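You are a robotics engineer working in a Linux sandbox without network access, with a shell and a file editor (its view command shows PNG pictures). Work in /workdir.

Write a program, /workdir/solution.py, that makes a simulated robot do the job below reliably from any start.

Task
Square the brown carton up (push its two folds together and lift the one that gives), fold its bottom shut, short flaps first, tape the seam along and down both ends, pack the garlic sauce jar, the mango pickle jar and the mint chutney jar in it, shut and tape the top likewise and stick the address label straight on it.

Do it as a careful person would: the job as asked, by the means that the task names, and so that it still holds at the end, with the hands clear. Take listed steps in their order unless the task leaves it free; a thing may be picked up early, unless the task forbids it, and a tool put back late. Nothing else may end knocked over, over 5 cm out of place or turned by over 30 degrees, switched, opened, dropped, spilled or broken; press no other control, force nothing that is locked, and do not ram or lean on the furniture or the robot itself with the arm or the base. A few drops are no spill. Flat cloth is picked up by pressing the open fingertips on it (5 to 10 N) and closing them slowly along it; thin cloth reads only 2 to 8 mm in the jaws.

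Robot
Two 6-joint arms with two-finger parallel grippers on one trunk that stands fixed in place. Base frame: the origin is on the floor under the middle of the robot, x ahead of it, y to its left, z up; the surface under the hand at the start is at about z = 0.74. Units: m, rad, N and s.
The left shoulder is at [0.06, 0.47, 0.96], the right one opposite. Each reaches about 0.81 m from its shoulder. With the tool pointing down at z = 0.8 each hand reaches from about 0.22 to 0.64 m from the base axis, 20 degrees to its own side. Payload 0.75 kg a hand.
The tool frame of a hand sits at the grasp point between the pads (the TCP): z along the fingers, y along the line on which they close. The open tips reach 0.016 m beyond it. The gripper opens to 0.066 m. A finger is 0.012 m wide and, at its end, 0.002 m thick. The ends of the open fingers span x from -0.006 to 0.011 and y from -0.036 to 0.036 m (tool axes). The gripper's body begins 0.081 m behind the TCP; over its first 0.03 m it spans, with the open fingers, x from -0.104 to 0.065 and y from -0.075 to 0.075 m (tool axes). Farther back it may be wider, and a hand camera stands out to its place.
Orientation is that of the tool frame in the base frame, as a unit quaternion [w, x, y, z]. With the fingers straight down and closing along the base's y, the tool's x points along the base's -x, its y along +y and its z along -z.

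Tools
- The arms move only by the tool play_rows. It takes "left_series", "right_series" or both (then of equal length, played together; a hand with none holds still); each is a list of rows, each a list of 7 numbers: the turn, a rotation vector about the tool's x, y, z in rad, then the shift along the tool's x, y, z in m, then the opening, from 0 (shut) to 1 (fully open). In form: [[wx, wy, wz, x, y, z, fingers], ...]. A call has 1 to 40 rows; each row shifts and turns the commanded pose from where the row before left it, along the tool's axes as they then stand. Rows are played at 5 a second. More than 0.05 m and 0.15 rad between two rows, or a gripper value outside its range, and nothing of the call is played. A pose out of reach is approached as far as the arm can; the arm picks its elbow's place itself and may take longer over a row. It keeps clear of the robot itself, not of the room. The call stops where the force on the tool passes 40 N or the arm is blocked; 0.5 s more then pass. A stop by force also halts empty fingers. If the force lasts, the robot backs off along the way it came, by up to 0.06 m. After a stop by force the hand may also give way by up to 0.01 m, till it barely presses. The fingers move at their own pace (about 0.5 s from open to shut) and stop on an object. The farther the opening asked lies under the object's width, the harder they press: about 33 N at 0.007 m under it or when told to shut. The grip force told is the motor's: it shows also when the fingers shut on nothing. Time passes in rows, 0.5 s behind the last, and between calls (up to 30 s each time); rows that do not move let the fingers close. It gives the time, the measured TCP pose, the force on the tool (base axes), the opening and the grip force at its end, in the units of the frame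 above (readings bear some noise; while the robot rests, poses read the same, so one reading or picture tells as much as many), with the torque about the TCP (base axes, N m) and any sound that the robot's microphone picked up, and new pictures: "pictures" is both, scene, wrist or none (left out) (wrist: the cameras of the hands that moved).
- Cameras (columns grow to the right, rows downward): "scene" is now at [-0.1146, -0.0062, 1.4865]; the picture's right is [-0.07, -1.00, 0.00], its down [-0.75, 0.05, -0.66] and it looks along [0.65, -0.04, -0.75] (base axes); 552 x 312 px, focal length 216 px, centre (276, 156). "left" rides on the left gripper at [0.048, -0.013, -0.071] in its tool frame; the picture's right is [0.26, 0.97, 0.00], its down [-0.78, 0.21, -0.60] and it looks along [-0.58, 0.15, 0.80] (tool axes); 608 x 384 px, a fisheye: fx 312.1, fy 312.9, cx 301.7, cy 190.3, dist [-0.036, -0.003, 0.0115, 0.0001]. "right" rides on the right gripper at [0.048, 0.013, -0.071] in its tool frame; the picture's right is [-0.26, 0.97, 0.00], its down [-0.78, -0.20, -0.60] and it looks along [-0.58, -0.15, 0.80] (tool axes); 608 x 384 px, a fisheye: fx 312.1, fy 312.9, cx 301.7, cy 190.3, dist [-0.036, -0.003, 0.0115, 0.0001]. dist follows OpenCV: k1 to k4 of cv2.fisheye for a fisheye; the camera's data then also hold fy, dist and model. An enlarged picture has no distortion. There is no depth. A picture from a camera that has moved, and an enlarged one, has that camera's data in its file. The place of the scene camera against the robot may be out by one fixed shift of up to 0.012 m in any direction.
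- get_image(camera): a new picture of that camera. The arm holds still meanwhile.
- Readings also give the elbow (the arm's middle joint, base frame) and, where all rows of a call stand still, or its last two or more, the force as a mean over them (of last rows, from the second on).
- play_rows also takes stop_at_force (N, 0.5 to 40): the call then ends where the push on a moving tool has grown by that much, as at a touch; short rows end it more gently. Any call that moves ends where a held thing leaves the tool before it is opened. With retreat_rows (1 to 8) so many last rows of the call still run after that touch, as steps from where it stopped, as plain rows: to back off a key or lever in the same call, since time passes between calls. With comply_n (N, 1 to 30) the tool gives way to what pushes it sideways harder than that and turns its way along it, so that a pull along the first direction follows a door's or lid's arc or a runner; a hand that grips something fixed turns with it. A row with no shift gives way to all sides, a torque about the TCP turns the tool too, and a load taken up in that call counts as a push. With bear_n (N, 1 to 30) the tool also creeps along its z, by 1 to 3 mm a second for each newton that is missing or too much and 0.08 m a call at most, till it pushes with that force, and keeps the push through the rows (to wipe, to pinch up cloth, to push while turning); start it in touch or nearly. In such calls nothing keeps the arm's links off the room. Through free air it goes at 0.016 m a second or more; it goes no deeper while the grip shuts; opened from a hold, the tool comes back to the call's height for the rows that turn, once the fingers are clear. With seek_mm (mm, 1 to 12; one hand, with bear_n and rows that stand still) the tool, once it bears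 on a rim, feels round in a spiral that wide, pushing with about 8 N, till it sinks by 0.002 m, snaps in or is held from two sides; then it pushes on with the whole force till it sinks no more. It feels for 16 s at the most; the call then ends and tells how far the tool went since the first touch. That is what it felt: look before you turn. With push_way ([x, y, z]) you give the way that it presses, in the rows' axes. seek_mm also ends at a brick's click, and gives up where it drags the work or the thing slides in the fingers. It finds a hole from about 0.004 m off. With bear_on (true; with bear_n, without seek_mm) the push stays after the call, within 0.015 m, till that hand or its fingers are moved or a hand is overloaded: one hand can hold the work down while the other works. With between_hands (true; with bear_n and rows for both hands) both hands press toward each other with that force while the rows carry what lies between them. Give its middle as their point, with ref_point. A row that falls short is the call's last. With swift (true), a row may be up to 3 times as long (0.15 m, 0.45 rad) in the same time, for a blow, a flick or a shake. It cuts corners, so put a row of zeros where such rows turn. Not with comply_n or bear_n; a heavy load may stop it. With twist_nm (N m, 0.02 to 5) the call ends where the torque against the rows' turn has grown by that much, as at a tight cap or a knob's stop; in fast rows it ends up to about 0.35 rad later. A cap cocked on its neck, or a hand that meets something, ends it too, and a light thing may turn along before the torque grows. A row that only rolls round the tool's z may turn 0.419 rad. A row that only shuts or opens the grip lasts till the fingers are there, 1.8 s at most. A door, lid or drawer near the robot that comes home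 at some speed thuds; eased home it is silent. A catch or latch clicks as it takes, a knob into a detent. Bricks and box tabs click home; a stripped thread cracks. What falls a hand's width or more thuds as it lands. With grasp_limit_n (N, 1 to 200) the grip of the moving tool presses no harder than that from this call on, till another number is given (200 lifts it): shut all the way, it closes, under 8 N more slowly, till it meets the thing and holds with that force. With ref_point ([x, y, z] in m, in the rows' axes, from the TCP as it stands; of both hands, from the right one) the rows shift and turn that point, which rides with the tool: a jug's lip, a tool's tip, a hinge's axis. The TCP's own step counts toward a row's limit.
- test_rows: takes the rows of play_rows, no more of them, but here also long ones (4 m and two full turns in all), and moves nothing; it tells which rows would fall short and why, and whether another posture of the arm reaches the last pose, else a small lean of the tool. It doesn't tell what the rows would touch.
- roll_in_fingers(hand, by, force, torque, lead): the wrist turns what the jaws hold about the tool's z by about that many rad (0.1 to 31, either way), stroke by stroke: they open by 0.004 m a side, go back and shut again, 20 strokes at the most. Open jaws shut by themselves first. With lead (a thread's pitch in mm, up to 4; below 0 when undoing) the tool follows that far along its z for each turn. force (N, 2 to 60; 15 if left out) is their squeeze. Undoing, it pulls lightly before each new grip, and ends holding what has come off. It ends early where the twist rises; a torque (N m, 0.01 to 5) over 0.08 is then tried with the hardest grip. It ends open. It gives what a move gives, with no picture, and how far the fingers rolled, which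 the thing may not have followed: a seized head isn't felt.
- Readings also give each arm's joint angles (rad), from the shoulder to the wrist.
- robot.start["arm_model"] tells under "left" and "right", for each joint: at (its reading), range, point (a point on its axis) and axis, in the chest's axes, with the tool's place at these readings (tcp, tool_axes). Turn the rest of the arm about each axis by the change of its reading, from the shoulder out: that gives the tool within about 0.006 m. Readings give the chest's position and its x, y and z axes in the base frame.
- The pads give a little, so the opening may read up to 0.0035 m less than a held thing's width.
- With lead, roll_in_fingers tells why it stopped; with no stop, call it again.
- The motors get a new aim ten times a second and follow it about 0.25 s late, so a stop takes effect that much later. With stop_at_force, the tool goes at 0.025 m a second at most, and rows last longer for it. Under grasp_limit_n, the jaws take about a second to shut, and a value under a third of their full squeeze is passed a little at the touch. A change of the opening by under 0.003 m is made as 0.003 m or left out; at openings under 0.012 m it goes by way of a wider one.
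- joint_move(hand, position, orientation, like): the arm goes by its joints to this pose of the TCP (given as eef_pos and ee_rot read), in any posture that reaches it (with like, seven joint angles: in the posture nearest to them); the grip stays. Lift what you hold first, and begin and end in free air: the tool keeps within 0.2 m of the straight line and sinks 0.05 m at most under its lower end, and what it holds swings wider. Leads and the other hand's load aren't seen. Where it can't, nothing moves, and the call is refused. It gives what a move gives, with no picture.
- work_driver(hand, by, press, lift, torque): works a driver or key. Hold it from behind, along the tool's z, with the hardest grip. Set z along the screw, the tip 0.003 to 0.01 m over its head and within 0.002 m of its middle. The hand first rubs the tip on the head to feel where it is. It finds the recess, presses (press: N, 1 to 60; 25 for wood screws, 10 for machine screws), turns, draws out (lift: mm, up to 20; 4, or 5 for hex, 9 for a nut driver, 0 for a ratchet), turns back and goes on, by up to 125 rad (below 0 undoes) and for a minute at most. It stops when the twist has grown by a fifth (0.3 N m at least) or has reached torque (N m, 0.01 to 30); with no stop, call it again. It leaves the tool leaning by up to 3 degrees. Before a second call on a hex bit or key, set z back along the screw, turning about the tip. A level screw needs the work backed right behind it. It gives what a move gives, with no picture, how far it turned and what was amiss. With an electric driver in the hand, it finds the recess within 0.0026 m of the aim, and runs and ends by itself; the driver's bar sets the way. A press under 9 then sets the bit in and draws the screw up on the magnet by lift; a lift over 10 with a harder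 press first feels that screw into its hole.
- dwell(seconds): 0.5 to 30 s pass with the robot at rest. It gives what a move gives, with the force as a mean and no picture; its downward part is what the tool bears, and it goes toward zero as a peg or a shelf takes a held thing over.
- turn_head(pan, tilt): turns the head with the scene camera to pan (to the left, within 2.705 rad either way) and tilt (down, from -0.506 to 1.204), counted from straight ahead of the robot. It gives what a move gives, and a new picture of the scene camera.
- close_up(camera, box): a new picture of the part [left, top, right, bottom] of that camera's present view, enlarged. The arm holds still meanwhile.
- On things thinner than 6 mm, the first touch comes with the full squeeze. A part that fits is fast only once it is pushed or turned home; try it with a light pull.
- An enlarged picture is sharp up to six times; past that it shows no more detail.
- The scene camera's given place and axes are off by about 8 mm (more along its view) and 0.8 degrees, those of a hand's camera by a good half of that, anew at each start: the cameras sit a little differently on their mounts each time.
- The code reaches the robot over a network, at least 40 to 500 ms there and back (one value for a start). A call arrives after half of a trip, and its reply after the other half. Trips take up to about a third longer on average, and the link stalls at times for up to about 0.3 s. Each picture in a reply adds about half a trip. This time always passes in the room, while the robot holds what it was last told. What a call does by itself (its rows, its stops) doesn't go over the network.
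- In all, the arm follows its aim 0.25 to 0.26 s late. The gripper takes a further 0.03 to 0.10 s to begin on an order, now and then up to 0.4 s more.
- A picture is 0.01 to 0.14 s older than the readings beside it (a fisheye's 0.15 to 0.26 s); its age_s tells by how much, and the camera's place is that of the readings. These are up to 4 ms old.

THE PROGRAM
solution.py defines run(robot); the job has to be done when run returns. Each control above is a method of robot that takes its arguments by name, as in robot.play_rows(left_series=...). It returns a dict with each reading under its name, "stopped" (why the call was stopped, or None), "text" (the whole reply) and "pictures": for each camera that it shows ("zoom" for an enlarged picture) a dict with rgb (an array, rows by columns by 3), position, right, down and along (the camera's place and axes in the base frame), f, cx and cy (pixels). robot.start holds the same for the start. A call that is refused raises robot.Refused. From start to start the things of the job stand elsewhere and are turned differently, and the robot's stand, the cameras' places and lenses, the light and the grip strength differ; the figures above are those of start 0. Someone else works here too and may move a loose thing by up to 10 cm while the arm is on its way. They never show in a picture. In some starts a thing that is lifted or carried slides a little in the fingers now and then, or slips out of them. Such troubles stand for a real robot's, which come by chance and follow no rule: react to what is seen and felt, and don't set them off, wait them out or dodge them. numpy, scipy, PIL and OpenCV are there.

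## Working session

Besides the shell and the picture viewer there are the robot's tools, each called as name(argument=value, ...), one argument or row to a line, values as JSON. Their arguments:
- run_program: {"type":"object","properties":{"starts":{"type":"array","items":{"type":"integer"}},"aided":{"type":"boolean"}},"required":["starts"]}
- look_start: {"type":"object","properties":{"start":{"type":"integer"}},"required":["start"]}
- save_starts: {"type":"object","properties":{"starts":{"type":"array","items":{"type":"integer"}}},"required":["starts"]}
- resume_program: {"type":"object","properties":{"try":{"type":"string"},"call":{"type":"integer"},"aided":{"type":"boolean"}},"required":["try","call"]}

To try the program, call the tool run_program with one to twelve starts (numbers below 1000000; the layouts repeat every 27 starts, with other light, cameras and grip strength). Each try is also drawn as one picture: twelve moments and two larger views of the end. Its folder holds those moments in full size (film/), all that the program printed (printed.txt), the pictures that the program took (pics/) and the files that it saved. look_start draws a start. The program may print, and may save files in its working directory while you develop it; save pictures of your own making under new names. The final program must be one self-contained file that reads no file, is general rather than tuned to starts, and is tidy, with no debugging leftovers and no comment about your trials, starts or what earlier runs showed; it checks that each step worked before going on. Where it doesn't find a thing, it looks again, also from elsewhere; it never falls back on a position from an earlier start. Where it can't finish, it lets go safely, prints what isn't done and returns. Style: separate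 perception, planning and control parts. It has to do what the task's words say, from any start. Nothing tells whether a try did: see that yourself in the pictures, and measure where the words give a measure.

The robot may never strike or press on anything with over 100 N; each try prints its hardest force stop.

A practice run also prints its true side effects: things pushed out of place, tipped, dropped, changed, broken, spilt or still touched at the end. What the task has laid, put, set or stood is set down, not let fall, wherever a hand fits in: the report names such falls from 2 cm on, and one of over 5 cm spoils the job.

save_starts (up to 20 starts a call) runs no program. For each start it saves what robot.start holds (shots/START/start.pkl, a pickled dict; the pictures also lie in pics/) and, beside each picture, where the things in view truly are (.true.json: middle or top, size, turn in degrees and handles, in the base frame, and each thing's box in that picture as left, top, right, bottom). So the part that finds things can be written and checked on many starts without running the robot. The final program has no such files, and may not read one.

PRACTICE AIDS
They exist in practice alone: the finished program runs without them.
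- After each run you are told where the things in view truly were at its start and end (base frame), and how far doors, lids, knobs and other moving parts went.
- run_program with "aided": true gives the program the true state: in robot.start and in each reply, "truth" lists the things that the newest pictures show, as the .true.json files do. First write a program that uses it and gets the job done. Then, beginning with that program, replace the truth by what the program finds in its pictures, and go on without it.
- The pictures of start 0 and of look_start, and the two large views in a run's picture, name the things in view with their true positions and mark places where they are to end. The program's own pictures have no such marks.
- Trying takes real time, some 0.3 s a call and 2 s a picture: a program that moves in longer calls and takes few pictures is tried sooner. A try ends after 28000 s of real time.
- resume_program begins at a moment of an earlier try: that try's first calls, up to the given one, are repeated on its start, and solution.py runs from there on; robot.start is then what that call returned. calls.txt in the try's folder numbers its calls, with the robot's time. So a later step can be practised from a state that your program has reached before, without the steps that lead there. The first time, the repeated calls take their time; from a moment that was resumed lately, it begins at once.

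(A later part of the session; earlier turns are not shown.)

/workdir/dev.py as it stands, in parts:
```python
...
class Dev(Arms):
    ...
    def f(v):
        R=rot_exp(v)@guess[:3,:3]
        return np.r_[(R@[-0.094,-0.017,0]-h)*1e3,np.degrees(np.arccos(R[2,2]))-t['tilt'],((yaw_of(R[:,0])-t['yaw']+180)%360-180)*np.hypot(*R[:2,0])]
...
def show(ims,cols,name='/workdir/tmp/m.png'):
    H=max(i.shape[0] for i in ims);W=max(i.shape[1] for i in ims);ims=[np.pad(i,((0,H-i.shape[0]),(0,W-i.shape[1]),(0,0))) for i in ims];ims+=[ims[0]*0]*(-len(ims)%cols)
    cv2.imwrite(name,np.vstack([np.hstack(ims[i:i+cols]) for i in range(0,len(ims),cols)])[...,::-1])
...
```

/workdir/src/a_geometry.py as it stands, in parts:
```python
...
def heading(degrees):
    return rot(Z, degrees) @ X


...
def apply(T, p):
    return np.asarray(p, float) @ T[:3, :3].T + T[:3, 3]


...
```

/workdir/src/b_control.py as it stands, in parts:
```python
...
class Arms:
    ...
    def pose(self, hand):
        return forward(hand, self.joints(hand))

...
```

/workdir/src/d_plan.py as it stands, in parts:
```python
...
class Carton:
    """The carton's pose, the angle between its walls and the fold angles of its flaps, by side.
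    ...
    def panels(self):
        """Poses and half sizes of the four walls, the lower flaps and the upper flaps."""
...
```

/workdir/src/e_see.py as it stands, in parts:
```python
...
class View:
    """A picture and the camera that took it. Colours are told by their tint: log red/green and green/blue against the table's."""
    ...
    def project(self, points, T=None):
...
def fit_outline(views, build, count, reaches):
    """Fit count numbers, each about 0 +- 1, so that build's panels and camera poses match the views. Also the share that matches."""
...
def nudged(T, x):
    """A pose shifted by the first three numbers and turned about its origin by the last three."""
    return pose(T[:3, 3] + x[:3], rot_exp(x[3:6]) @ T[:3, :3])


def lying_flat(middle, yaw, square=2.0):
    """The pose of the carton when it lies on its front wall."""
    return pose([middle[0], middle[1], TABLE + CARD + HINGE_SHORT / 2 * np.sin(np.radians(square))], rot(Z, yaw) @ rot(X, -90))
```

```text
truly, parts that move: brown carton left bottom flap turns from 90 (shut) to 0 (open) degrees: 0 at the start, 0 to 0 on the way, 0 at the end; brown carton front bottom flap turns from 90 (shut) to 0 (open) degrees: 0 at the start, 0 to 0 on the way, 0 at the end; brown carton back bottom flap turns from 90 (shut) to 0 (open) degrees: 0 at the start, 0 to 0 on the way, 0 at the end; brown carton left wall turns from 90 (shut) to 0 (open) degrees: 2 at the start, 2 to 2 on the way, 2 at the end; brown carton back wall turns from 90 (shut) to 0 (open) degrees: 178 at the start, 178 to 178 on the way, 178 at the end; brown carton left top flap turns from 90 (shut) to 0 (open) degrees: 0 at the start, 0 to 0 on the way, 0 at the end; brown carton front top flap turns from 90 (shut) to 0 (open)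 degrees: 0 at the start, 0 to 0 on the way, 0 at the end
Traceback (most recent call last):
  File "solution.py", line 13, in run
    c=b.truth['brown carton'];u=heading(c['yaw']);P=np.array(c['centre'])+0.07*u
      ~~~~~~~^^^^^^^^^^^^^^^^
KeyError: 'brown carton'

start 111: the program ran to its end; ended at 142 s after 63 calls; force stops 0; side effects: none; picture: runs/081_start111/film.png
truly, at the start (base frame, m): brown carton middle [0.486, -0.062, 0.742], turned -98.0 degrees; garlic sauce jar middle [0.313, 0.415, 0.782], turned -81.0 degrees; brown carton inside top [0.442, -0.056, 0.813], turned -98.0 degrees; mango pickle jar middle [0.325, 0.336, 0.782], turned -81.0 degrees; mint chutney jar middle [0.337, 0.257, 0.782], turned -81.0 degrees; address label middle [0.492, 0.272, 0.815], turned -69.0 degrees; brown carton left bottom flap middle [0.409, -0.017, 0.748], turned to 0.0 degrees (shut 90.0, open 0.0); brown carton front bottom flap middle [0.401, -0.051, 0.742], turned to 0.0 degrees (shut 90.0, open 0.0); brown carton left wall middle [0.491, -0.027, 0.748], turned to 2.0 degrees (shut 90.0, open 0.0); preserves board middle [0.325, 0.336, 0.744], turned -81.0 degrees; brown carton back bottom flap middle [0.382, -0.19, 0.751], turned to 0.0 degrees (shut 90.0, open 0.0); label feeder middle [0.523, 0.284, 0.777], turned -69.0 degrees; brown carton left top flap middle [0.573, -0.038, 0.748], turned to 0.0 degrees (shut 90.0, open 0.0); brown carton front top flap middle [0.572, -0.074, 0.742], turned to 0.0 degrees (shut 90.0, open 0.0); brown carton back wall middle [0.468, -0.201, 0.751], turned to 178.0 degrees (shut 90.0, open 0.0); brown carton back top flap middle [0.553, -0.212, 0.751], turned to 0.0 degrees (shut 90.0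, open 0.0)
truly, at the end (base frame, m): brown carton middle [0.486, -0.062, 0.742], turned -98.0 degrees; garlic sauce jar middle [0.313, 0.415, 0.782], turned -81.0 degrees; brown carton inside top [0.442, -0.056, 0.813], turned -98.0 degrees; mango pickle jar middle [0.325, 0.336, 0.782], turned -81.0 degrees; mint chutney jar middle [0.337, 0.257, 0.782], turned -81.0 degrees; address label middle [0.492, 0.272, 0.815], turned -69.0 degrees; preserves board middle [0.325, 0.336, 0.744], turned -81.0 degrees; red tape gun middle [0.437, -0.395, 0.769], turned -13.0 degrees; brown carton right bottom flap middle [0.382, -0.225, 0.744], turned to -0.0 degrees (shut 90.0, open 0.0); brown carton back bottom flap middle [0.382, -0.19, 0.751], turned to 0.0 degrees (shut 90.0, open 0.0); label feeder middle [0.523, 0.284, 0.777], turned -69.0 degrees; brown carton right wall middle [0.463, -0.236, 0.744], turned to 2.0 degrees (shut 90.0, open 0.0)
truly, parts that move: brown carton left bottom flap turns from 90 (shut) to 0 (open) degrees: 0 at the start, 0 to 0 on the way, 0 at the end; brown carton front bottom flap turns from 90 (shut) to 0 (open) degrees: 0 at the start, 0 to 0 on the way, 0 at the end; brown carton left wall turns from 90 (shut) to 0 (open) degrees: 2 at the start, 2 to 2 on the way, 2 at the end; brown carton back bottom flap turns from 90 (shut) to 0 (open) degrees: 0 at the start, 0 to 0 on the way, 0 at the end; brown carton left top flap turns from 90 (shut) to 0 (open) degrees: 0 at the start, 0 to 0 on the way, 0 at the end; brown carton front top flap turns from 90 (shut) to 0 (open) degrees: 0 at the start, 0 to 0 on the way, 0 at the end; brown carton back wall turns from 90 (shut) to 0 (open) degrees: 178 at the start, 178 to 178 on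 the way, 178 at the end; brown carton back top flap turns from 90 (shut) to 0 (open) degrees: 0 at the start, 0 to 0 on the way, 0 at the end

start 112: the program ran to its end; ended at 139 s after 62 calls; force stops 0; side effects: none; picture: runs/081_start112/film.png
truly, at the start (base frame, m): brown carton middle [0.438, -0.125, 0.742], turned -83.0 degrees; garlic sauce jar middle [0.33, 0.068, 0.782], turned 88.0 degrees; brown carton inside top [0.394, -0.13, 0.813], turned -83.0 degrees; mango pickle jar middle [0.332, 0.148, 0.782], turned 88.0 degrees; mint chutney jar middle [0.335, 0.228, 0.782], turned 88.0 degrees; address label middle [0.459, 0.218, 0.815], turned -82.0 degrees; brown carton left bottom flap middle [0.352, -0.099, 0.748], turned to 0.0 degrees (shut 90.0, open 0.0); brown carton front bottom flap middle [0.353, -0.135, 0.742], turned to 0.0 degrees (shut 90.0, open 0.0); brown carton left wall middle [0.434, -0.09, 0.748], turned to 2.0 degrees (shut 90.0, open 0.0); brown carton left top flap middle [0.516, -0.08, 0.748], turned to 0.0 degrees (shut 90.0, open 0.0); brown carton front top flap middle [0.524, -0.114, 0.742], turned to 0.0 degrees (shut 90.0, open 0.0); brown carton back bottom flap middle [0.369, -0.274, 0.751], turned to 0.0 degrees (shut 90.0, open 0.0); brown carton back wall middle [0.455, -0.263, 0.751], turned to 178.0 degrees (shut 90.0, open 0.0); preserves board middle [0.332, 0.148, 0.744], turned 88.0 degrees; brown carton back top flap middle [0.541, -0.253, 0.751], turned to 0.0 degrees (shut 90.0, open 0.0); label feeder middle [0.492, 0.223, 0.777], turned -82.0 degrees
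truly, at the end (base frame, m): brown carton middle [0.438, -0.125, 0.742], turned -83.0 degrees; garlic sauce jar middle [0.33, 0.068, 0.782], turned 88.0 degrees; brown carton inside top [0.394, -0.13, 0.813], turned -83.0 degrees; mango pickle jar middle [0.332, 0.148, 0.782], turned 88.0 degrees; mint chutney jar middle [0.335, 0.228, 0.782], turned 88.0 degrees; address label middle [0.459, 0.218, 0.815], turned -82.0 degrees; red tape gun middle [0.413, -0.439, 0.769], turned -7.0 degrees; brown carton back bottom flap middle [0.369, -0.274, 0.751], turned to 0.0 degrees (shut 90.0, open 0.0); brown carton back wall middle [0.455, -0.263, 0.751], turned to 178.0 degrees (shut 90.0, open 0.0); label feeder middle [0.492, 0.223, 0.777], turned -82.0 degrees; preserves board middle [0.332, 0.148, 0.744], turned 88.0 degrees
truly, parts that move: brown carton left bottom flap turns from 90 (shut) to 0 (open) degrees: 0 at the start, 0 to 0 on the way, 0 at the end; brown carton front bottom flap turns from 90 (shut) to 0 (open) degrees: 0 at the start, 0 to 0 on the way, 0 at the end; brown carton left wall turns from 90 (shut) to 0 (open) degrees: 2 at the start, 2 to 2 on the way, 2 at the end; brown carton left top flap turns from 90 (shut) to 0 (open) degrees: 0 at the start, 0 to 0 on the way, 0 at the end; brown carton front top flap turns from 90 (shut) to 0 (open) degrees: 0 at the start, 0 to 0 on the way, 0 at the end; brown carton back bottom flap turns from 90 (shut) to 0 (open) degrees: 0 at the start, 0 to 0 on the way, 0 at the end; brown carton back wall turns from 90 (shut) to 0 (open) degrees: 178 at the start, 178 to 178 on the way, 178 at the end; brown carton back top flap turns from 90 (shut) to 0 (open) degrees: 0 at the start, 0 to 0 on the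 way, 0 at the end
```

```bash
cd /workdir
python3 - <<'E'
from dev import *
ims=[]
for n in (102,104,107,109,111,112):
    d=pickle.load(open(f'runs/081_start{n}/cal.pkl','rb'));ims.append(d['over']['rgb']);print(n,d['over']['rgb'].shape,d['over']['f'],d['carton']['rgb'].shape,d['carton']['f'],d['truth'].get('carton leaflet'))
for k in('carton','jars','label','gun','leaflet','scene'):ims.append(d[k]['rgb'])
show([cv2.resize(i,(460,260),interpolation=cv2.INTER_AREA) for i in ims],3)
E
```

```text
102 (312, 552, 3) 305.3 (312, 552, 3) 815.2 {'name': 'carton leaflet', 'centre': [0.733, -0.148, 0.873], 'size': [0.42, 0.193, 0.265], 'yaw': -90.0, 'tilt': 0, 'foot_top_z': [0.74, 1.005]}
104 (312, 552, 3) 305.3 (312, 552, 3) 805.9 {'name': 'carton leaflet', 'centre': [0.739, 0.027, 0.873], 'size': [0.42, 0.193, 0.265], 'yaw': -90.0, 'tilt': 0, 'foot_top_z': [0.74, 1.005]}
107 (312, 552, 3) 305.4 (312, 552, 3) 784.0 {'name': 'carton leaflet', 'centre': [0.751, -0.176, 0.873], 'size': [0.42, 0.193, 0.265], 'yaw': -83.0, 'tilt': 0, 'foot_top_z': [0.74, 1.005]}
109 (312, 552, 3) 305.4 (312, 552, 3) 826.4 {'name': 'carton leaflet', 'centre': [0.785, -0.185, 0.873], 'size': [0.42, 0.193, 0.265], 'yaw': -92.0, 'tilt': 0, 'foot_top_z': [0.74, 1.005]}
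111 (312, 552, 3) 305.3 (312, 552, 3) 825.5 {'name': 'carton leaflet', 'centre': [0.741, 0.007, 0.873], 'size': [0.42, 0.193, 0.265], 'yaw': -88.0, 'tilt': 0, 'foot_top_z': [0.74, 1.005]}
112 (312, 552, 3) 305.3 (312, 552, 3) 818.6 {'name': 'carton leaflet', 'centre': [0.72, -0.082, 0.873], 'size': [0.42, 0.193, 0.265], 'yaw': -97.0, 'tilt': 0, 'foot_top_z': [0.74, 1.005]}
```

View /workdir/tmp/m.png

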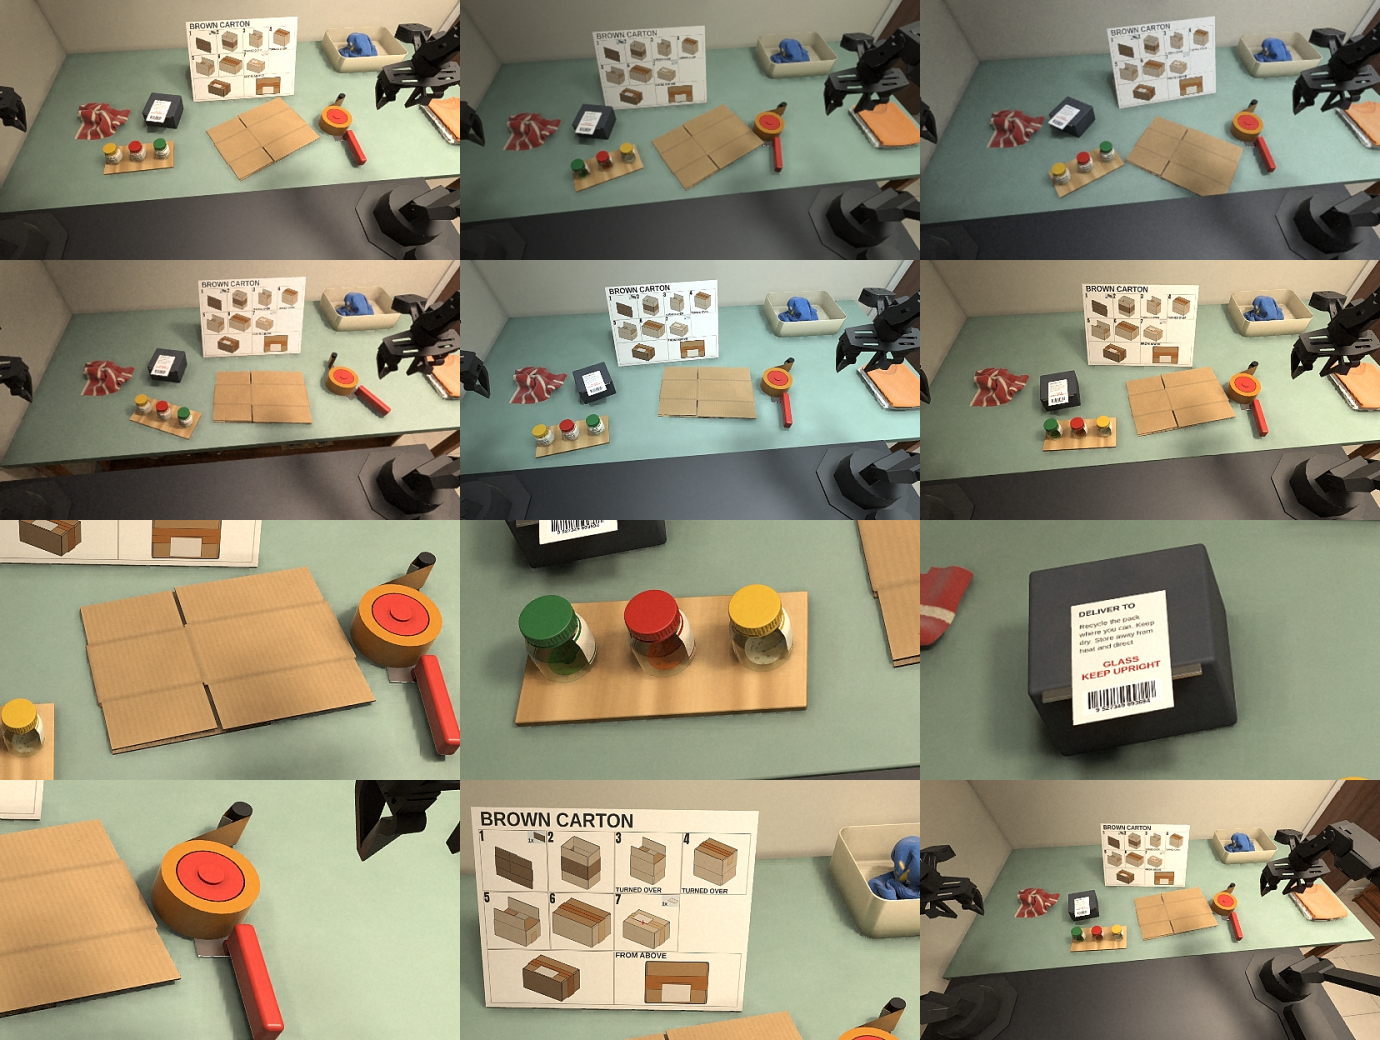

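```bash
cd /workdir && cat > tmp/col.py <<'E'
import sys;sys.path.insert(0,'/workdir')
from dev import *
import collections
C=collections.defaultdict(list)
for n in (102,103,104,105,106,107,108,109,111,112):
    d=pickle.load(open(f'runs/081_start{n}/cal.pkl','rb'));t=d['truth'];o=View(d['over'])
    c=t['brown carton'];u=heading(c['yaw']);K=lying_flat(np.array(c['centre'])+0.07*u,c['yaw']);P,H=Carton(K,square=2.0).panels()
    v=View(d['carton']);S=np.r_[[0.012]*3,[0.015]*3]
    x,N,e,m=fit_outline([v],lambda x:(P,H,[nudged(v.given,x*S)]),6,(30,16,8,4,3));D=v.T@np.linalg.inv(v.given)
    V={k:View(d[k],D@View(d[k]).given) for k in('over','carton','jars','label','gun','leaflet')}
    print(n,'rms %.2f'%np.sqrt(np.mean(e**2)),len(e),(x*S*1e3).round(),' '.join('%s'%np.round(w.table_tint,2) for w in V.values()))
    G=pose(t['red tape gun']['centre'],rot(Z,t['red tape gun']['yaw']));B=pose(t['preserves board']['centre'],rot(Z,t['preserves board']['yaw']));L=pose(t['address label']['centre'],rot(Z,t['address label']['yaw']+90))
    F=pose(t['carton leaflet']['centre'],rot(Z,t['carton leaflet']['yaw']))
    pts=dict(carton=('carton',K[:3,3]+0.03*u),hub=('gun',apply(G,[0.0347,0.03,0.023])),roll=('gun',apply(G,[0.0347,0.055,0.022])),handle=('gun',apply(G,[-0.09,-0.017,0.015])),board=('jars',apply(B,[0.04,0.04,0.004])),
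      label=('label',apply(L,[0.035,-0.022,0])),feeder=('label',apply(L,[0.06,0.04,0])),tableL=('over',np.array([0.45,0.55,0.74])),tableR=('over',np.array([0.33,-0.33,0.74])),tableF=('over',np.array([0.8,0.35,0.74])))
    for k in t:
        if k.endswith(' jar'):pts[k]=('jars',np.array(t[k]['centre'])+0.033*Z)
    for k,(w,p) in pts.items():
        w=V[w];px=w.project(p).round().astype(int);C[k].append(np.r_[np.median(w.tint[px[1]-1:px[1]+2,px[0]-1:px[0]+2].reshape(-1,2),axis=0),w.log[px[1],px[0],1]-np.median(w.log[...,1][np.abs(w.tint).sum(2)<0.08]),w.rgb[px[1],px[0]].max()])
for k,v in C.items():v=np.array(v);print(k.ljust(18),v.min(0).round(2),np.median(v,0).round(2),v.max(0).round(2))
E
python3 tmp/col.py
```

```text
102 rms 0.35 98 [-6.  3.  5. -2. 14. 10.] [-0.07  0.19] [-0.07  0.17] [-0.08  0.18] [-0.08  0.18] [-0.07  0.17] [-0.07  0.18]
103 rms 0.46 125 [ -3.  -6.  -5. -10.  -4.  21.] [0.01 0.25] [0.01 0.24] [-0.    0.25] [-0.    0.25] [0.02 0.24] [0.01 0.25]
104 rms 0.37 92 [-9. -8. 19.  1. -1. -3.] [-0.15  0.13] [-0.15  0.12] [-0.16  0.12] [-0.15  0.13] [-0.15  0.13] [-0.15  0.13]
105 rms 0.43 101 [-6. -2.  2.  1.  6.  8.] [-0.06  0.2 ] [-0.06  0.19] [-0.07  0.2 ] [-0.07  0.2 ] [-0.06  0.18] [-0.06  0.2 ]
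106 rms 0.41 98 [-3. -0. 10.  4.  2. -4.] [-0.17  0.08] [-0.18  0.07] [-0.18  0.07] [-0.18  0.07] [-0.16  0.07] [-0.17  0.07]
107 rms 0.50 119 [  5.   9.  -5. -10.  -8. -15.] [-0.17  0.08] [-0.16  0.06] [-0.18  0.08] [-0.18  0.08] [-0.16  0.07] [-0.17  0.07]
108 rms 0.37 101 [ 1.  6.  8.  2. -5. -3.] [-0.11  0.14] [-0.11  0.13] [-0.12  0.14] [-0.11  0.14] [-0.1   0.14] [-0.11  0.14]
109 rms 0.51 98 [ 4.  7. 14.  1.  5. 11.] [-0.05  0.18] [-0.05  0.17] [-0.06  0.18] [-0.06  0.18] [-0.03  0.17] [-0.05  0.17]
111 rms 0.38 97 [-9. 10. 10.  1.  4.  5.] [-0.2   0.08] [-0.2   0.06] [-0.21  0.07] [-0.21  0.07] [-0.2   0.06] [-0.2   0.06]
112 rms 0.47 129 [ 16. -18.  -4.  -6.   9.   6.] [-0.08  0.2 ] [-0.07  0.18] [-0.08  0.19] [-0.08  0.19] [-0.06  0.18] [-0.07  0.18]
carton             [  0.32   0.24  -0.25 140.  ] [  0.33   0.24  -0.08 188.5 ] [  0.35   0.25  -0.05 215.  ]
hub                [  1.12   0.04  -0.97 174.  ] [  1.16   0.06  -0.91 233.5 ] [  1.2    0.07  -0.87 255.  ]
roll               [  0.49   0.76  -0.3  171.  ] [  0.52   0.81  -0.29 227.5 ] [  0.55   0.83  -0.25 252.  ]
handle             [  1.06   0.02  -0.91 179.  ] [  1.13   0.04  -0.86 238.5 ] [  1.16   0.07  -0.79 254.  ]
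board              [-0.49  0.26 -0.26 99.  ] [  0.36   0.29  -0.07 162.  ] [  0.39   0.44   0.03 200.  ]
label              [  0.08  -0.12   0.55 203.  ] [  0.14  -0.09   0.64 251.  ] [  0.17  -0.06   0.69 255.  ]
feeder             [ 0.09 -0.16 -0.67 57.  ] [ 0.1  -0.15 -0.56 68.  ] [ 0.11 -0.14 -0.54 80.  ]
tableL             [-0.01 -0.01 -0.28 99.  ] [ -0.    -0.    -0.23 113.5 ] [  0.01   0.    -0.19 141.  ]
tableR             [ 0.01 -0.03 -0.39 85.  ] [  0.02  -0.02   0.2  180.5 ] [  0.33   0.21   0.28 217.  ]
tableF             [-0.01 -0.   -0.27 96.  ] [  0.     0.01  -0.17 121.5 ] [  0.02   0.01  -0.15 145.  ]
garlic sauce jar   [  0.35   0.92   0.03 158.  ] [  0.37   0.96   0.07 195.  ] [  0.39   1.02   0.17 242.  ]
mango pickle jar   [  1.35   0.08  -1.14 141.  ] [  1.39   0.11  -1.07 173.5 ] [  1.44   0.13  -1.02 197.  ]
mint chutney jar   [-0.53  0.39 -0.38 82.  ] [ -0.51   0.43  -0.24 105.  ] [ -0.46   0.45  -0.2  122.  ]
```

```bash
cd /workdir && cp src/e_see.py tmp/e_see_old.py && python3 - <<'E'
from dev import *
import glob,json
fs=sorted(glob.glob('runs/075_start0/pics/*_right.png'));print([f[-13:] for f in fs])
d=pickle.load(open('runs/081_start112/cal.pkl','rb'))
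ims=[cv2.imread(f)[...,::-1] for f in (fs[1],fs[3],fs[6])]+[d['data'][i][2]['rgb'] for i in(0,3,6,9,12,15)]
show([cv2.resize(np.ascontiguousarray(i),(456,288),interpolation=cv2.INTER_AREA) for i in ims],3)
E
```

```text
['465_right.png', '467_right.png', '469_right.png', '473_right.png', '482_right.png', '486_right.png', '488_right.png', '490_right.png', '492_right.png', '509_right.png']
```

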